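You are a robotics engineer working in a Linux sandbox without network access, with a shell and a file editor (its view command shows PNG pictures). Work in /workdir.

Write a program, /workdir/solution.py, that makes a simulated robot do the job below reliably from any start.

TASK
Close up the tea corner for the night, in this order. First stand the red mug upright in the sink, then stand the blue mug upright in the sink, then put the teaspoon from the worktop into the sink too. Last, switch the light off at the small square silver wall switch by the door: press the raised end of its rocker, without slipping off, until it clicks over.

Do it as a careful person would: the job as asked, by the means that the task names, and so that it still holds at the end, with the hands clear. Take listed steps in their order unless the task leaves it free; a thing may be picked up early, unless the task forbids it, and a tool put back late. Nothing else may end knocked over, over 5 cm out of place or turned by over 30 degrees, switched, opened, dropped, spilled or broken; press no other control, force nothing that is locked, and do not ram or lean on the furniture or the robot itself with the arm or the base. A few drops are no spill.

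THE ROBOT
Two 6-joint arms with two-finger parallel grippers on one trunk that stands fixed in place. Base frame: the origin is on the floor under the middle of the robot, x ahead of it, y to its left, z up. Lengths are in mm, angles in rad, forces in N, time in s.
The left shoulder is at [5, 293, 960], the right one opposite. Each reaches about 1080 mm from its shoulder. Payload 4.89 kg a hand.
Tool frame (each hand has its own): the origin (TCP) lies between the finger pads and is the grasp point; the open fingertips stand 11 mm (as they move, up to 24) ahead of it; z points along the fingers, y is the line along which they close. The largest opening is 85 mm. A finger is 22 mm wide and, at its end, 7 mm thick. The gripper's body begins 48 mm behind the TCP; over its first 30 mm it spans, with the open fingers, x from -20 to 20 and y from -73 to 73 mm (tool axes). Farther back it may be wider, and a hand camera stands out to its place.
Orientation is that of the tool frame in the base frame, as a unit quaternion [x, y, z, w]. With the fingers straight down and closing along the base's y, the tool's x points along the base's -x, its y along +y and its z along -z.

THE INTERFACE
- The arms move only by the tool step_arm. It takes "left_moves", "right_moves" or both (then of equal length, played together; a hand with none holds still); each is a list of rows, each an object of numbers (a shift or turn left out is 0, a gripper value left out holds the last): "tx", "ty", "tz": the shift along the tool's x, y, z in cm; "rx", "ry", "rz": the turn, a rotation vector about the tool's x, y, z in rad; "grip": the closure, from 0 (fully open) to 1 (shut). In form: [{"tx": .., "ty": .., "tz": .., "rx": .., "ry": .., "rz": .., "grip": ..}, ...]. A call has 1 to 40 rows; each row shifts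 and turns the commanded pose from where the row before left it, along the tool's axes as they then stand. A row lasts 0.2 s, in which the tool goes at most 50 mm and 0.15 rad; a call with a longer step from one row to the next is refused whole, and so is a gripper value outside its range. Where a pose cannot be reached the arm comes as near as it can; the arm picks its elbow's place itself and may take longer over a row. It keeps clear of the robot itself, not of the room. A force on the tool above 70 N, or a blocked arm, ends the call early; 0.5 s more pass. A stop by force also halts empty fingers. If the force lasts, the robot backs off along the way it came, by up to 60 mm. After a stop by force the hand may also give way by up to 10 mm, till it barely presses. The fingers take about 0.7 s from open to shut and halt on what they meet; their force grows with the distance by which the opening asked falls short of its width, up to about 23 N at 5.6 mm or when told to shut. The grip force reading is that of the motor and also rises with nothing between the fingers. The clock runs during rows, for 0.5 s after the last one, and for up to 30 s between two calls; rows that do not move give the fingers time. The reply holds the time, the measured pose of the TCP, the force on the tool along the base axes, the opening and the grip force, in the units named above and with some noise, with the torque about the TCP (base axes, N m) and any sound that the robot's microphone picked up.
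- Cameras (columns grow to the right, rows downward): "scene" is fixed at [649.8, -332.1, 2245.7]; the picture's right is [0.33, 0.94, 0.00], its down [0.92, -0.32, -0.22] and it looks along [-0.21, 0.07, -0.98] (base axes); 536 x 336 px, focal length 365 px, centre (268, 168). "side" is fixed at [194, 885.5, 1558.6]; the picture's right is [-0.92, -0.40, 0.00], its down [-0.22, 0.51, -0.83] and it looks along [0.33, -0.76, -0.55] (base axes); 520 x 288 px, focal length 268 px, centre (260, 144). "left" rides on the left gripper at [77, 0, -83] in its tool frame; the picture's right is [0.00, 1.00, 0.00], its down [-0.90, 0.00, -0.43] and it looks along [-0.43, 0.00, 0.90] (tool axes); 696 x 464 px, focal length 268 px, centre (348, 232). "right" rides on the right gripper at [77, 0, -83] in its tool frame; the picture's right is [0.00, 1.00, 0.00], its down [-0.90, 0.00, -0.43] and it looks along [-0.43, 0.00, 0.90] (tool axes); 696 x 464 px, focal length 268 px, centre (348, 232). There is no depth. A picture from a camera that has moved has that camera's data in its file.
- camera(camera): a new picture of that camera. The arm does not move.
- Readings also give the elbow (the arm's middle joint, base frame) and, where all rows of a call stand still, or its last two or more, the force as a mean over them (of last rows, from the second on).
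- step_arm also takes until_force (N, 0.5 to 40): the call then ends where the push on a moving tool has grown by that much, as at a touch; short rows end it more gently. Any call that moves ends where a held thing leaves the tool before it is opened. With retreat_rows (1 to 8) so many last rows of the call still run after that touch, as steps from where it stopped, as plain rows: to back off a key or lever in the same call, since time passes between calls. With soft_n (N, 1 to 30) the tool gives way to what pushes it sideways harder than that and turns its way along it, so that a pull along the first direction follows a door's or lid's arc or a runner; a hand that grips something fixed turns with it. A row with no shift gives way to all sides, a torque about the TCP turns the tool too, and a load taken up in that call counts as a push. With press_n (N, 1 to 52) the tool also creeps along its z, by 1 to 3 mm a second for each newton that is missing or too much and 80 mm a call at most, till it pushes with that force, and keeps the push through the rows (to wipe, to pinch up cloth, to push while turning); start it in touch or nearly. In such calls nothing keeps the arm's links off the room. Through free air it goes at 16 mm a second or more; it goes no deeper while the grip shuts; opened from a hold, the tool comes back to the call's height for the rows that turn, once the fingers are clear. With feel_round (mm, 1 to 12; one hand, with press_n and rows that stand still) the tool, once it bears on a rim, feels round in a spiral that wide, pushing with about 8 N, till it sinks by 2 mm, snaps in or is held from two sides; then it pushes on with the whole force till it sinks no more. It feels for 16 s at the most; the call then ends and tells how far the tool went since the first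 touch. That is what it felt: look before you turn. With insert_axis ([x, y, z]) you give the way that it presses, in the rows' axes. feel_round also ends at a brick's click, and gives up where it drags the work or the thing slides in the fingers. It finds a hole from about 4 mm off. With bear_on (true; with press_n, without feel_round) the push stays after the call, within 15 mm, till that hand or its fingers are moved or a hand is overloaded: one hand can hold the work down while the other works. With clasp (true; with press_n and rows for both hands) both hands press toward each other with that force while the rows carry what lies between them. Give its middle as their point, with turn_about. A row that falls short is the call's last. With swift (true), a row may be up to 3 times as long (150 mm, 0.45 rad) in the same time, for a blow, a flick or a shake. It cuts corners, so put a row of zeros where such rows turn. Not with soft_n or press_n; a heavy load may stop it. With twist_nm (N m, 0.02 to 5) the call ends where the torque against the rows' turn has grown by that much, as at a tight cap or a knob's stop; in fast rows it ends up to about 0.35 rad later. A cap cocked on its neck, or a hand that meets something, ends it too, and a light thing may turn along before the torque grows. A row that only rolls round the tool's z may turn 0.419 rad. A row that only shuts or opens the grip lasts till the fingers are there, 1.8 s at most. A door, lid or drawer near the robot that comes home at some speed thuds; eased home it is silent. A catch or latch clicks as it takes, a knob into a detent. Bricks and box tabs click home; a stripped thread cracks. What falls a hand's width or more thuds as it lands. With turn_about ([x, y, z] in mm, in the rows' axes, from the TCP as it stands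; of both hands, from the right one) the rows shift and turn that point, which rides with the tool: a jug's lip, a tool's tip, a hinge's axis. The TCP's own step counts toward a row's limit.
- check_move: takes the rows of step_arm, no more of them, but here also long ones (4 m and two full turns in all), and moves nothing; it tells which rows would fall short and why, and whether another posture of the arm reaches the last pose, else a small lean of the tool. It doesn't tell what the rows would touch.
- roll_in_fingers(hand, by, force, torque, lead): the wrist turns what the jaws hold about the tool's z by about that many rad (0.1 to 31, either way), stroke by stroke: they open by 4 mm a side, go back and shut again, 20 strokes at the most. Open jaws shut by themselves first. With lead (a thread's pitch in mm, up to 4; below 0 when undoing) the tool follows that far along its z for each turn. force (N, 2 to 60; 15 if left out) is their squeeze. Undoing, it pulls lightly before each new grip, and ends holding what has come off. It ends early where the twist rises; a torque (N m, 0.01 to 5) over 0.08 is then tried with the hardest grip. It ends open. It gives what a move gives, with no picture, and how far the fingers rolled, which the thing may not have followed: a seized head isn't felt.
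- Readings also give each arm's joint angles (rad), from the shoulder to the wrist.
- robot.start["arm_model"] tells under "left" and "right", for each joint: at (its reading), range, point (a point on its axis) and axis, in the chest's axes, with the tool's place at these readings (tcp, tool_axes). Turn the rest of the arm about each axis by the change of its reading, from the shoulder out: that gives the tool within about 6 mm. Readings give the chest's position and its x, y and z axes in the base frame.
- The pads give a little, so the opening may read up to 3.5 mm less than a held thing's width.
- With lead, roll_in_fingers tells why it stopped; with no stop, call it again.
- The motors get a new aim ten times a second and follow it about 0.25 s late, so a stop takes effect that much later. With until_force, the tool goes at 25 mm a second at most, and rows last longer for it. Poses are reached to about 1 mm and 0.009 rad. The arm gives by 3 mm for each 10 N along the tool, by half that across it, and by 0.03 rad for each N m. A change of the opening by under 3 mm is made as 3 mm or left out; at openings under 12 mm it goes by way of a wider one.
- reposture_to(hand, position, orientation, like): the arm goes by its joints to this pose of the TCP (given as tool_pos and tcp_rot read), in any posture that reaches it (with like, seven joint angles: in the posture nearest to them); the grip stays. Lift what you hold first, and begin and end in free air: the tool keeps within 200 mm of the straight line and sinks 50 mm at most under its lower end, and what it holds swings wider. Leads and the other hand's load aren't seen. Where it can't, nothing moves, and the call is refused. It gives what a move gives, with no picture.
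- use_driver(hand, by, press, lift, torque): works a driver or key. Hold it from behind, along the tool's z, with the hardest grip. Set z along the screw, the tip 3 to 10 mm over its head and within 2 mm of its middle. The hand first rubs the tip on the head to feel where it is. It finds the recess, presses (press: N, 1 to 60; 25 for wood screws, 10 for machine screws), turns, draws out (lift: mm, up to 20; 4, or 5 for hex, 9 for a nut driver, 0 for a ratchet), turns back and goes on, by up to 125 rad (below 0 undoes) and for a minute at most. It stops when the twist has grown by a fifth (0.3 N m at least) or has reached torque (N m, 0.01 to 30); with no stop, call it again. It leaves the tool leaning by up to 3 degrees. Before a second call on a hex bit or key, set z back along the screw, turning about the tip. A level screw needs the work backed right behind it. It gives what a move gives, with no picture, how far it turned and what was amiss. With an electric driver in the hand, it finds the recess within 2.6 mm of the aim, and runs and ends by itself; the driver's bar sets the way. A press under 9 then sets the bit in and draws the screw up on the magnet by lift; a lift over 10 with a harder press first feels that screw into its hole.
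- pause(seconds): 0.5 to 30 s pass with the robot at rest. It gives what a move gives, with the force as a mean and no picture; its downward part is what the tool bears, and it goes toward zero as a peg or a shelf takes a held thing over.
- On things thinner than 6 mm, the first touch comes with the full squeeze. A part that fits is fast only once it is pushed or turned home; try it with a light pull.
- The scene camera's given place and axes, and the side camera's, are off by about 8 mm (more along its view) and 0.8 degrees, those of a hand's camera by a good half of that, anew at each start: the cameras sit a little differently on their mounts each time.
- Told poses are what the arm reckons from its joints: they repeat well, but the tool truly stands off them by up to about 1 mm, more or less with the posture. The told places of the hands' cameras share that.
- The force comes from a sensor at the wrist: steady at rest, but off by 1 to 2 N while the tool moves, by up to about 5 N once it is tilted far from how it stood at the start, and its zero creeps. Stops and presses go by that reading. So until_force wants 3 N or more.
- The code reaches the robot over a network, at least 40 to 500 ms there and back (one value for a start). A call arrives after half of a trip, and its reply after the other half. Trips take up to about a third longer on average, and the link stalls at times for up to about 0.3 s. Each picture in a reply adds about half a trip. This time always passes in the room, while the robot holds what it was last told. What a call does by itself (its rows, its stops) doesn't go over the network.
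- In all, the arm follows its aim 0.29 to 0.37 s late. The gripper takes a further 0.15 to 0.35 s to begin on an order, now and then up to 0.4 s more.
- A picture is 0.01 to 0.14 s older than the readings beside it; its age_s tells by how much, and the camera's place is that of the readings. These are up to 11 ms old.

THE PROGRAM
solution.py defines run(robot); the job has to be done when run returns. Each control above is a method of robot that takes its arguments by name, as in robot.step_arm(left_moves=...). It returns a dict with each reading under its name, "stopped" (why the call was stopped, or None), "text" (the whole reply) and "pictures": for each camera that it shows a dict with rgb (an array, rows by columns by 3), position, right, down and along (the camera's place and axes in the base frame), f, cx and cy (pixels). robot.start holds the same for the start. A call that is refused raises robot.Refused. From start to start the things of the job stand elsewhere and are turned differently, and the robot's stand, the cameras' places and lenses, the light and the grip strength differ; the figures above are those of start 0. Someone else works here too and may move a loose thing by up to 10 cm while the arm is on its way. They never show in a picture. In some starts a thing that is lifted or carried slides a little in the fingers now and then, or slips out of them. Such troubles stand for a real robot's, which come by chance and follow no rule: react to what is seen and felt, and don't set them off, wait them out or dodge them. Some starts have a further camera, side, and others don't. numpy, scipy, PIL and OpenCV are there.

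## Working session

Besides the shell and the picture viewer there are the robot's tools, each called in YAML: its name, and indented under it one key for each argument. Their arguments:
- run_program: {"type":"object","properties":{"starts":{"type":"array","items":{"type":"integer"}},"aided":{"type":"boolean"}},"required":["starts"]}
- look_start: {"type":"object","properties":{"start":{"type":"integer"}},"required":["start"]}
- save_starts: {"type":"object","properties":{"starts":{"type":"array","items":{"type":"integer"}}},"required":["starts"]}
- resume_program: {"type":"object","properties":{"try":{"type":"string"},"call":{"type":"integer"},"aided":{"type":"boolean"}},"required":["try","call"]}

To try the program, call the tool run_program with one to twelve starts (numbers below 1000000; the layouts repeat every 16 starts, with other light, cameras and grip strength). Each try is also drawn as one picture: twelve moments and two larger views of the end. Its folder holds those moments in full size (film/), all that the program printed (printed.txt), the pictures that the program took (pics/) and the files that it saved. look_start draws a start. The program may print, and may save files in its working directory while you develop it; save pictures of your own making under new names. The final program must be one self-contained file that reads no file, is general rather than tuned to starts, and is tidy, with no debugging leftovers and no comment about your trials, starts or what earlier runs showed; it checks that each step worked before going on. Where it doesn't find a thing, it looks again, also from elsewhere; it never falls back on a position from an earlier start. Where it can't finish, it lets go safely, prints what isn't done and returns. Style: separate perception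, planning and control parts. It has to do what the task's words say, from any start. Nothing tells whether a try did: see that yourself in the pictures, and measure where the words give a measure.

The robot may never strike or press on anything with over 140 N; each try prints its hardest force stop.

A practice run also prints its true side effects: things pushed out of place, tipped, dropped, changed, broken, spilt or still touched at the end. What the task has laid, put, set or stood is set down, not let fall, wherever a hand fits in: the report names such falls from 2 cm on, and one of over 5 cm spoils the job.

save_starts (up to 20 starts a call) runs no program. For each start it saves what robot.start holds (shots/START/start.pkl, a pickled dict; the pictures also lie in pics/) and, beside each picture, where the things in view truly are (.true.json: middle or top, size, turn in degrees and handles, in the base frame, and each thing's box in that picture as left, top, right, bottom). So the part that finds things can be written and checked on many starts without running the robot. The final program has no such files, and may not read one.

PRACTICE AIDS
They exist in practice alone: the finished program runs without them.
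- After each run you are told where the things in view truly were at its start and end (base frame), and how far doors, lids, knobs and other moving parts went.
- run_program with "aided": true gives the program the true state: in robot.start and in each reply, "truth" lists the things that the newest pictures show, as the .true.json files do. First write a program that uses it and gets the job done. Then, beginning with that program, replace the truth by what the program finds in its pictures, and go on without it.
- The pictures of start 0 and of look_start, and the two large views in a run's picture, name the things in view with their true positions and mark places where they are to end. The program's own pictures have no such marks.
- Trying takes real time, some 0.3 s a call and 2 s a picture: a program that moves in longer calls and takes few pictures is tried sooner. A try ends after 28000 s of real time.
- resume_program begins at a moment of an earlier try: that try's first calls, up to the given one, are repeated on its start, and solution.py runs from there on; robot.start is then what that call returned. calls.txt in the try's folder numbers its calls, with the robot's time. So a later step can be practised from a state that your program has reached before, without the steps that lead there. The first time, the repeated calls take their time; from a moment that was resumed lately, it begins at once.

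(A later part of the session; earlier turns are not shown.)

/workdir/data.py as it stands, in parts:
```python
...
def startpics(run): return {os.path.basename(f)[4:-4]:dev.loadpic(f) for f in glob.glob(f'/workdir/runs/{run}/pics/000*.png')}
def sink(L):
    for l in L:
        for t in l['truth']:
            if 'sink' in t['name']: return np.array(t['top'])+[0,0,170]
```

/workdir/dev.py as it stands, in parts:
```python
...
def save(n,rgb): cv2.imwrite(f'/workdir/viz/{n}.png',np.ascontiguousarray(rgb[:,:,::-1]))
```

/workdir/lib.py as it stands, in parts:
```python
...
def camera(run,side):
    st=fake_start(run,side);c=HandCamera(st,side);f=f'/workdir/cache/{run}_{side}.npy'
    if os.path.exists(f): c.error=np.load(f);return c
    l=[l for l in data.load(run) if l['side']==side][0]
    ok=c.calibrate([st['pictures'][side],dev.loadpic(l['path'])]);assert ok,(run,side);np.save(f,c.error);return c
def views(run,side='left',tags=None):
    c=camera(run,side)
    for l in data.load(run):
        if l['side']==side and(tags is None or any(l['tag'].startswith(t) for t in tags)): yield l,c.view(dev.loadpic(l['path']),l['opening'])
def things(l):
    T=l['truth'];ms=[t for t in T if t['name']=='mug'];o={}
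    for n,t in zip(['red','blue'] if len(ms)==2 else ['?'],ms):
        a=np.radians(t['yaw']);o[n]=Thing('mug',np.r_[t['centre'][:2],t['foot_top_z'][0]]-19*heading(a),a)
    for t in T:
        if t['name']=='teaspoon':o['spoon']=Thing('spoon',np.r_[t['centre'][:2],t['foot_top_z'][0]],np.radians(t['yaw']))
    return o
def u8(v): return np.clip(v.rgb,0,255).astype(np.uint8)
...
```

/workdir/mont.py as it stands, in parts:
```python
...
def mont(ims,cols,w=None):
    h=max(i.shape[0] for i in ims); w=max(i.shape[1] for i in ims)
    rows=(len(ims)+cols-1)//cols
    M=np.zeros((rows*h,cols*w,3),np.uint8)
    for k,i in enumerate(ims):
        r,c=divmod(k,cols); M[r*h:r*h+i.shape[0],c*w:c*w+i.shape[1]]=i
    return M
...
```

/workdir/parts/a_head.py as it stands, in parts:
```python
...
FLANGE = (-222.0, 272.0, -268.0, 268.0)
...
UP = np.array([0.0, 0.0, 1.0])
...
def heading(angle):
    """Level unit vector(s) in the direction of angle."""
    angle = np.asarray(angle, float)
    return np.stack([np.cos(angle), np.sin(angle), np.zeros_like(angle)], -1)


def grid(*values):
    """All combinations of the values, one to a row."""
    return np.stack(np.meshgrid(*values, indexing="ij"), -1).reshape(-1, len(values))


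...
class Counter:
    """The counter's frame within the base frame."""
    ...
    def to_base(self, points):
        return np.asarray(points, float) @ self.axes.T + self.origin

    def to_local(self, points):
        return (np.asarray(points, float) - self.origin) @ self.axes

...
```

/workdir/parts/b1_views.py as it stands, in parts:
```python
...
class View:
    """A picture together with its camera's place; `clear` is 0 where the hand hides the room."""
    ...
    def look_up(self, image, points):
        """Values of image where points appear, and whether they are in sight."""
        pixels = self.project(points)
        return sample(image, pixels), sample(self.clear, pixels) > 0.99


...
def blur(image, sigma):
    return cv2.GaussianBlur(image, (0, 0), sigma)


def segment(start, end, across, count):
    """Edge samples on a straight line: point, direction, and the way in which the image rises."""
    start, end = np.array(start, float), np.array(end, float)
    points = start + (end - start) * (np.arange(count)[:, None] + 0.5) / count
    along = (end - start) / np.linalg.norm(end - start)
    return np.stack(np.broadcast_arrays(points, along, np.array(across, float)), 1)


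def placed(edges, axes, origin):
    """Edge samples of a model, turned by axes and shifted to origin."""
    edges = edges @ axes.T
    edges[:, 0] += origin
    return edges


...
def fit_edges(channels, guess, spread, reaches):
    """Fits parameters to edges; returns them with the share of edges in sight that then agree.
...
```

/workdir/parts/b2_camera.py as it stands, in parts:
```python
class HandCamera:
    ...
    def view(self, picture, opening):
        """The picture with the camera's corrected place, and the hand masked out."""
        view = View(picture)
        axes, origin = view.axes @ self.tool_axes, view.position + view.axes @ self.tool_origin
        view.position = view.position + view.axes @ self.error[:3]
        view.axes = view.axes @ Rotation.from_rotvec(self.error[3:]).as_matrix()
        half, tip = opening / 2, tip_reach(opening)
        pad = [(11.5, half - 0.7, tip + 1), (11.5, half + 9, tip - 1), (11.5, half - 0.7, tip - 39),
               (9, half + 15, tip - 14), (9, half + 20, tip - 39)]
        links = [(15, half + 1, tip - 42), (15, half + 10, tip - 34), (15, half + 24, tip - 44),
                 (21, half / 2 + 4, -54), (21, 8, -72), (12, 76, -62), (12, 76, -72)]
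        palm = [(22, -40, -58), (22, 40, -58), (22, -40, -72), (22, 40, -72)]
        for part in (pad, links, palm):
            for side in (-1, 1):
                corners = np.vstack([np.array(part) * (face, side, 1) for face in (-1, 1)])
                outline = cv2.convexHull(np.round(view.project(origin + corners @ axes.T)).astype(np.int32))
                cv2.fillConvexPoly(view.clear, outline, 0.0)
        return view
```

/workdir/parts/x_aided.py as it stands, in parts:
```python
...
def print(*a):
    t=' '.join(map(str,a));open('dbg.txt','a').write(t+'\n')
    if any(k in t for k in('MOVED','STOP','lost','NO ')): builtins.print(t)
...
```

View /workdir/viz/m.png

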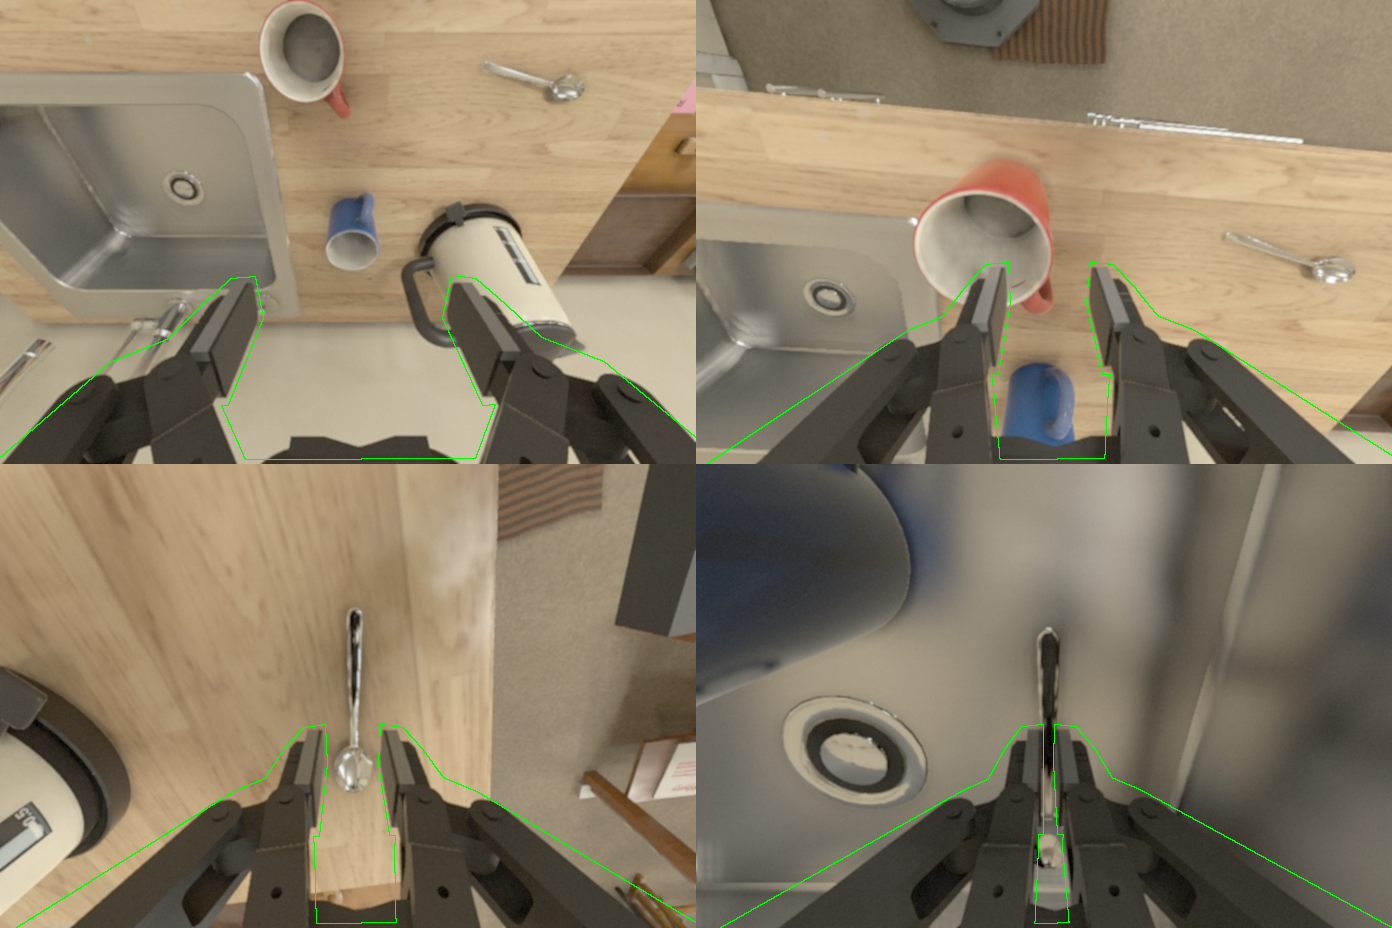

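```bash
cd /workdir; sed -i 's/palm = \[(22, -40, -58), (22, 40, -58)/palm = [(22, -40, -49), (22, 40, -49)/' parts/b2_camera.py; cat > t.py <<'E'
from lib import *
def f(c): c=np.array(c)+4; return '%3.0f %5.2f %5.2f'%(c[1],np.log(c[0]/c[1]),np.log(c[2]/c[1]))
def med(v,P):
    c,ok=v.look_up(v.rgb,P); return np.median(c[ok],0) if ok.sum()>3 else np.full(3,np.nan)
def wall(v,t):
    a=np.arctan2(*(v.position-t.foot)[1::-1])+np.linspace(-.6,.6,9)
    return (t.foot+39*heading(a)[:,None]+np.linspace(25,85,5)[:,None]*UP).reshape(-1,3)
def rim(t): return t.foot+37*heading(np.linspace(0,6.28,40))+94.5*UP
print('wood | flange | floor | red | blue | rim | red sink | blue sink | rim sink')
for run in data.RUNS:
    V=list(views(run));S=data.sink([l for l,v in V]);o=[]
    l,v=V[1];o.append(med(v,S+np.c_[grid(np.arange(-300,200,20),np.arange(290,500,20)),np.zeros(25*11)]))
    l,v=V[2];o.append(med(v,S+np.c_[grid(np.arange(-200,200,20),[-248,248]),np.zeros(40)]));o.append(med(v,S+np.c_[grid(np.arange(-150,150,20),np.arange(-150,150,20)),np.full(225,-170)]))
    for n in('red','blue'):
        l,v=[x for x in V if x[0]['tag']=='high '+n][-1];t=things(l)[n];o.append(med(v,wall(v,t)))
    o.append(med(v,rim(t)))
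    l,v=[x for x in V if x[0]['tag']=='sink'][-1];T=things(l)
    o+=[med(v,wall(v,T['red'])),med(v,wall(v,T['blue'])),med(v,rim(T['blue']))]
    print(run[9:].ljust(2),'|'.join(map(f,o)))
ims=[]
for run in data.RUNS[:12]:
    l,v=list(views(run,tags=['sink']))[-1];ims.append(cv2.resize(u8(v)[20:280,190:500],None,fx=1.4,fy=1.4,interpolation=cv2.INTER_CUBIC))
dev.save('m',dev.mont(ims,3))
E
python t.py
```

```text
wood | flange | floor | red | blue | rim | red sink | blue sink | rim sink
1  125  0.31 -0.42|122  0.18 -0.26|107  0.16 -0.26| 61  1.04 -0.45|104  0.09  0.17|165  0.09 -0.13| 35  1.01 -0.26| 50  0.07  0.09|123  0.12 -0.15
2   97  0.31 -0.42|120  0.16 -0.29|102  0.15 -0.28| 72  0.82 -0.48| 89  0.01  0.19|175  0.09 -0.20| 32  0.80 -0.31| 45  0.04  0.18| 98  0.10 -0.20
3  108  0.35 -0.42|114  0.20 -0.28| 96  0.18 -0.29| 65  1.05 -0.50| 82  0.14  0.06|142  0.13 -0.05| 39  1.03 -0.27| 65  0.10 -0.12|144  0.13 -0.21
4  117  0.33 -0.41|117  0.19 -0.27|106  0.17 -0.25| 68  0.82 -0.45| 85 -0.05  0.30|151  0.09 -0.02| 37  0.83 -0.26| 51  0.10 -0.13|151  0.13 -0.16
5   92  0.35 -0.43|106  0.20 -0.27| 94  0.18 -0.28| 58  0.79 -0.54| 51 -0.14  0.35| 95  0.11 -0.20| 37  0.32 -0.28| 42  0.08 -0.15|144  0.11 -0.15
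12  93  0.34 -0.42|122  0.17 -0.24|100  0.18 -0.26| 48  1.04 -0.45| 60  0.01  0.28|147  0.09 -0.10| 33  0.73 -0.29| 39 -0.16  0.28|116  0.10 -0.12
7  107  0.28 -0.42|136  0.12 -0.26|107  0.13 -0.26| 56  0.96 -0.53| 64  0.17 -0.08|138  0.07 -0.20| 42  0.91 -0.28| 71  0.06 -0.03|144  0.09 -0.18
0   98  0.26 -0.39|133  0.10 -0.22|109  0.10 -0.22| 68  0.73 -0.45| 60  0.10  0.05|141  0.06 -0.16| 57  0.42 -0.21| 77  0.05 -0.05|119  0.08 -0.16
6   89  0.24 -0.39|111  0.11 -0.25| 94  0.10 -0.25| 49  1.01 -0.39| 70 -0.02  0.26|159  0.06 -0.15| 28  0.94 -0.26| 38 -0.00 -0.03|133  0.05 -0.11
8  100  0.32 -0.42|131  0.18 -0.29|113  0.16 -0.26| 63  0.76 -0.50| 73  0.07  0.18|130  0.14 -0.04| 53  0.50 -0.24| 79  0.09 -0.14|114  0.16 -0.19
9  111  0.31 -0.42|129  0.18 -0.26|111  0.16 -0.26| 58  0.93 -0.46| 89  0.08  0.22|161  0.11 -0.12| 36  0.92 -0.28| 60  0.07 -0.04|112  0.09 -0.19
10  95  0.39 -0.50|105  0.21 -0.33| 87  0.21 -0.34| 53  1.09 -0.58| 45 -0.14  0.29|114  0.14 -0.25| 29  0.67 -0.39| 38  0.12 -0.16|126  0.13 -0.17
11  97  0.33 -0.43|121  0.18 -0.30|103  0.15 -0.26| 62  0.87 -0.50| 67  0.08  0.11|112  0.11 -0.12| 36  0.99 -0.27| 58  0.07 -0.08|136  0.12 -0.20
13  98  0.32 -0.41|120  0.17 -0.27| 99  0.17 -0.27| 56  0.77 -0.52| 83  0.06  0.18|143  0.11 -0.09| 39  0.80 -0.27| 60  0.09 -0.03|139  0.09 -0.13
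14  96  0.33 -0.43|110  0.20 -0.30|101  0.17 -0.28| 66  0.68 -0.48| 71  0.18 -0.03|111  0.14 -0.08| 36  0.30 -0.26| 39  0.01  0.05|103  0.11 -0.19
15 115  0.36 -0.45|113  0.19 -0.26| 96  0.18 -0.27| 54  1.11 -0.53| 62 -0.07  0.32|100  0.20 -0.16| 39  0.95 -0.27| 62  0.02  0.14|116  0.14 -0.17
17  98  0.35 -0.44|118  0.22 -0.30|101  0.20 -0.29| 70  0.99 -0.45| 80  0.07  0.22|123  0.15 -0.16| 34  1.05 -0.33| 44  0.07  0.05| 96  0.18 -0.24
20 101  0.33 -0.45|109  0.17 -0.30| 96  0.16 -0.28| 48  0.99 -0.51| 79 -0.10  0.31|117  0.14 -0.08| 31  0.95 -0.30| 43  0.10 -0.10|122  0.10 -0.13
28 122  0.36 -0.43|132  0.20 -0.27|109  0.19 -0.28| 74  0.88 -0.49| 68 -0.02  0.26|148  0.14 -0.20| 38  0.85 -0.29| 43 -0.12  0.26|124  0.12 -0.15
```

View /workdir/viz/m.png

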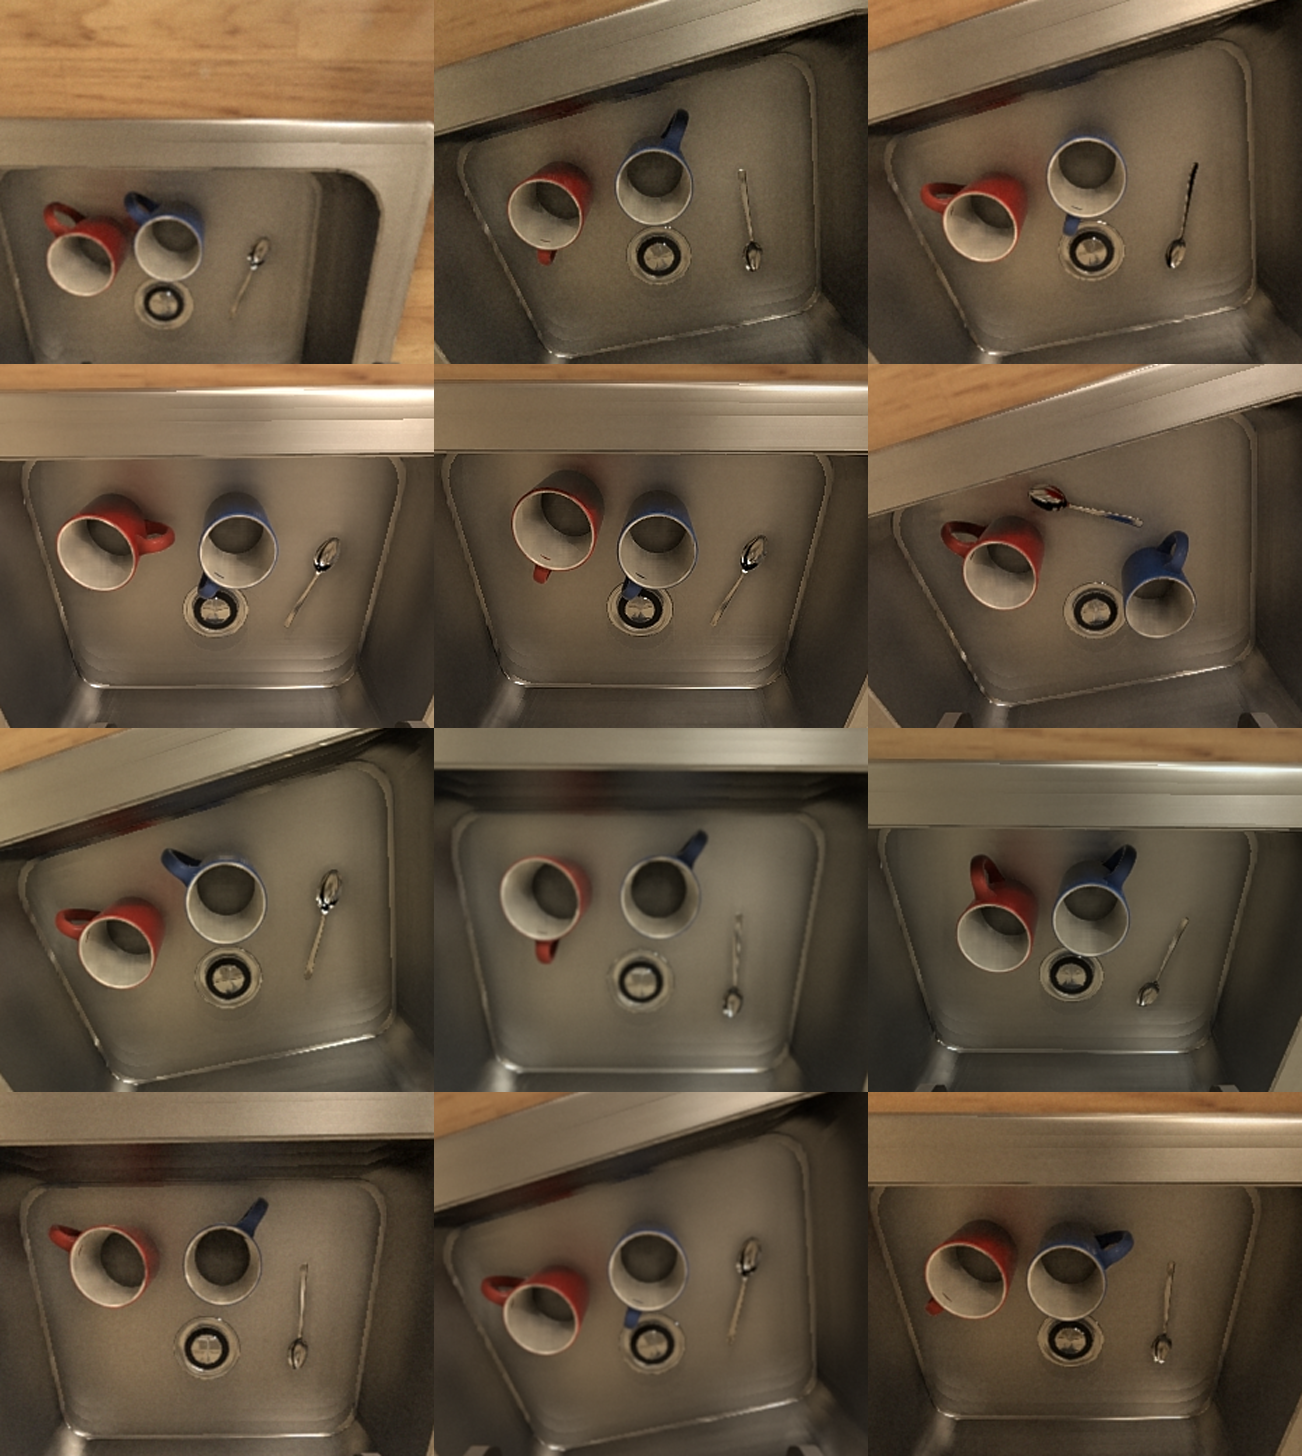

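```bash
cd /workdir; cat > parts/b3_room.py <<'E'


# ======================================================================================
# Perception: the counter and the things on it
# ======================================================================================

def log_colour(view, sigma=0.8):
    return np.log(blur(view.rgb, sigma) + 6)


def warmth(view):
    """High on wood, lower on steel and white, lowest on blue; shading does not change it."""
    logs = log_colour(view)
    return logs[..., 0] - logs[..., 2]


def level_map(view, image, counter, height, xs, ys):
    """Image values on a level grid in the counter's frame, and which of them are in sight."""
    return view.look_up(image, counter.to_base(grid(xs, ys, [height]).reshape(len(xs), len(ys), 3)))


def correlate(image, kernel):
    return cv2.filter2D(image.astype(np.float32), -1, kernel.astype(np.float32), borderType=cv2.BORDER_CONSTANT)


def guess_counter(views):
    """Rough place of the sink: a steel rectangle with wood to its left, its right and in front."""
    cell = 6.0
    xs, ys, span = np.arange(100, 1350, cell), np.arange(-850, 851, cell), np.arange(-70, 71) * cell
    images = [np.clip(warmth(view), 0.35, 0.85) for view in views]
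    best, best_score = None, -np.inf
    for height in np.arange(850, 971, 30):
        maps = [level_map(view, image, Counter(np.zeros(3), 0.0), height, xs, ys) for view, image in zip(views, images)]
        seen = sum(in_sight for _, in_sight in maps)
        wood = sum((values - 0.6) * in_sight for values, in_sight in maps) / np.maximum(seen, 1)
        for yaw in np.arange(-0.24, 0.25, 0.06):
            x, y, _ = Counter(np.zeros(3), yaw).to_local(grid(span, span, [0])).T.reshape(3, len(span), -1)
            off = np.max([FLANGE[0] - x, x - FLANGE[1], FLANGE[2] - y, y - FLANGE[3]], 0)
            kernel = np.where(x < FLANGE[1], np.sign(off) * (np.abs(off) < 45), 0)
            scores = correlate(wood, kernel)
            i, j = np.unravel_index(np.argmax(scores), scores.shape)
            if scores[i, j] > best_score:
                best, best_score = Counter(np.array([xs[i], ys[j], height]), yaw), scores[i, j]
    return best


def fit_counter(views, guess):
    """The counter's frame from the outline of the sink's flange, or None if that isn't seen."""
    front, back, right, left = FLANGE
    outline = np.vstack([segment((front, right + 30, 1), (front, left - 30, 1), (-1, 0, 0), 40),
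                         segment((front + 30, right, 1), (back - 30, right, 1), (0, -1, 0), 40),
                         segment((front + 30, left, 1), (back - 30, left, 1), (0, 1, 0), 40),
                         segment((back, right + 30, 1), (back, left - 30, 1), (1, 0, 0), 20)])

    def model(place):
        return placed(outline, Counter(place[:3], place[3]).axes, place[:3])

    channels = [(view, blur(warmth(view), 1.0), model, 0.04) for view in views]
    place, agreement = fit_edges(channels, np.r_[guess.origin, guess.yaw], (30, 30, 30, 0.1), (14, 8, 4, 3))
    return Counter(place[:3], place[3]) if agreement > 0.5 else None
E
cat > t.py <<'E'
from lib import *
import lib
fe=fit_edges
def spy(*a):
    r=fe(*a);print('%.2f'%r[1],end=' ');return r
lib.fit_edges=spy
for run in data.RUNS:
    V=list(views(run,tags=['A','sink']));S=data.sink([l for l,v in V]);P=data.startpics(run)
    sv=[camera(run,s).view(P[s],85) for s in('left','right')]
    t=time.time();g=guess_counter(sv+[View(P['scene'])]);t=time.time()-t
    c=fit_counter(sv,g);c2=fit_counter([v for l,v in V[:2]],c)
    print(run,g.origin-S,'%.2f'%g.yaw,c.origin-S,'%.3f'%c.yaw,c2.origin-S,'%.3f'%c2.yaw,'%.1f'%t)
E
python t.py
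```

```text
0.88 0.78 005_start1 [-15.   1.   0.] 0.00 [-6.12  0.71  1.75] 0.000 [-3.33 -0.02  0.88] 0.004 0.3
0.70 0.71 006_start2 [-5. -3.  0.] 0.00 [-5.75 -0.2   4.03] 0.001 [-2.97 -1.97  2.16] 0.001 0.3
0.86 0.80 006_start3 [1. 3. 0.] 0.00 [-3.61  0.46  2.23] 0.004 [-0.64  0.12  1.82] 0.001 0.3
0.79 0.69 006_start4 [-1. -3.  0.] 0.00 [-2.7   0.28  3.59] -0.004 [-1.16 -0.56  2.15] 0.001 0.3
0.90 0.74 006_start5 [-9.  1.  0.] 0.00 [-4.75  1.18  3.3 ] -0.002 [-2.75  0.85  1.52] 0.002 0.3
0.97 0.77 006_start12 [-3. -3.  0.] 0.00 [-3.13 -0.3   5.6 ] -0.002 [-0.83 -1.06  2.28] -0.000 0.3
0.84 0.76 006_start7 [-3. -1.  0.] 0.00 [-5.16  0.67  4.43] 0.002 [-0.97 -1.13  2.23] 0.003 0.3
0.77 0.73 007_start0 [-11.  -7.   0.] 0.00 [-5.69 -0.33  5.24] -0.003 [-3.76 -1.5   2.06] -0.004 0.3
0.93 0.79 007_start6 [-7.  9.  0.] 0.00 [-4.06  0.86  4.66] -0.003 [-2.86  0.43  2.33] -0.001 0.3
0.82 0.78 007_start8 [-5.  5.  0.] 0.00 [-1.31  0.61  3.25] -0.001 [-0.61  0.9   1.71] 0.001 0.3
0.88 0.63 007_start9 [-7. -5.  0.] 0.00 [-6.62 -2.22  4.83] 0.000 [-3.53 -2.28  2.54] -0.001 0.3
0.80 0.75 007_start10 [3. 7. 0.] 0.00 [-4.95 -1.6   5.16] -0.003 [-1.66 -1.44  2.25] -0.001 0.3
0.77 0.68 007_start11 [-1. -5.  0.] 0.00 [-6.34  1.15  4.57] 0.002 [-2.7  -0.59  1.87] 0.000 0.3
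0.89 0.75 007_start13 [-1. -5.  0.] 0.00 [-6.25  0.97  3.27] 0.001 [-2.64  0.45  1.73] 0.003 0.3
0.76 0.63 007_start14 [-1.  3.  0.] 0.00 [-2.57  1.59  4.68] 0.003 [-0.95  0.03  3.27] 0.004 0.3
0.80 0.74 007_start15 [-1.  1.  0.] 0.00 [-6.01 -0.46  4.55] 0.002 [-3.76 -1.84  1.48] 0.000 0.3
0.97 0.73 007_start17 [-3. -5.  0.] 0.00 [-7.16 -0.7   2.63] 0.001 [-4.   -1.51  0.5 ] -0.001 0.3
0.86 0.69 007_start20 [-1.  3.  0.] 0.00 [-2.89  0.16  3.23] -0.000 [-2.05  0.62  2.39] -0.002 0.3
0.98 0.74 007_start28 [-3. -3.  0.] 0.00 [-5.84  1.26  3.78] 0.001 [-2.54 -0.03  2.17] 0.002 0.3
```

```bash
cd /workdir; cat > t.py <<'E'
from lib import *
ch=[]
for run in data.RUNS:
    V=list(views(run,tags=['A','sink','high']));S=data.sink([l for l,v in V]);P=data.startpics(run)
    sv=[camera(run,s).view(P[s],85) for s in('left','right')]
    def model(q,S=S):
        front,back,left,h=q;right=-left
        return placed(np.vstack([segment((front, right + 30, h), (front, left - 30, h), (-1, 0, 0), 20),
                         segment((front + 30, right, h), (back - 30, right, h), (0, -1, 0), 20),
                         segment((front + 30, left, h), (back - 30, left, h), (0, 1, 0), 20),
                         segment((back, right + 30, h), (back, left - 30, h), (1, 0, 0), 20)]),np.eye(3),S)
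    ch+=[(v,blur(warmth(v),1.),model,.04) for v in sv+[v for l,v in V[:3]]]
print(fit_edges(ch,[-222,272,268,1],[9,9,9,9],(5,3,3)))
E
python t.py
```

```text
(array([-224.69,  285.42,  269.23,    1.73]), np.float64(0.6963414634146341))
```

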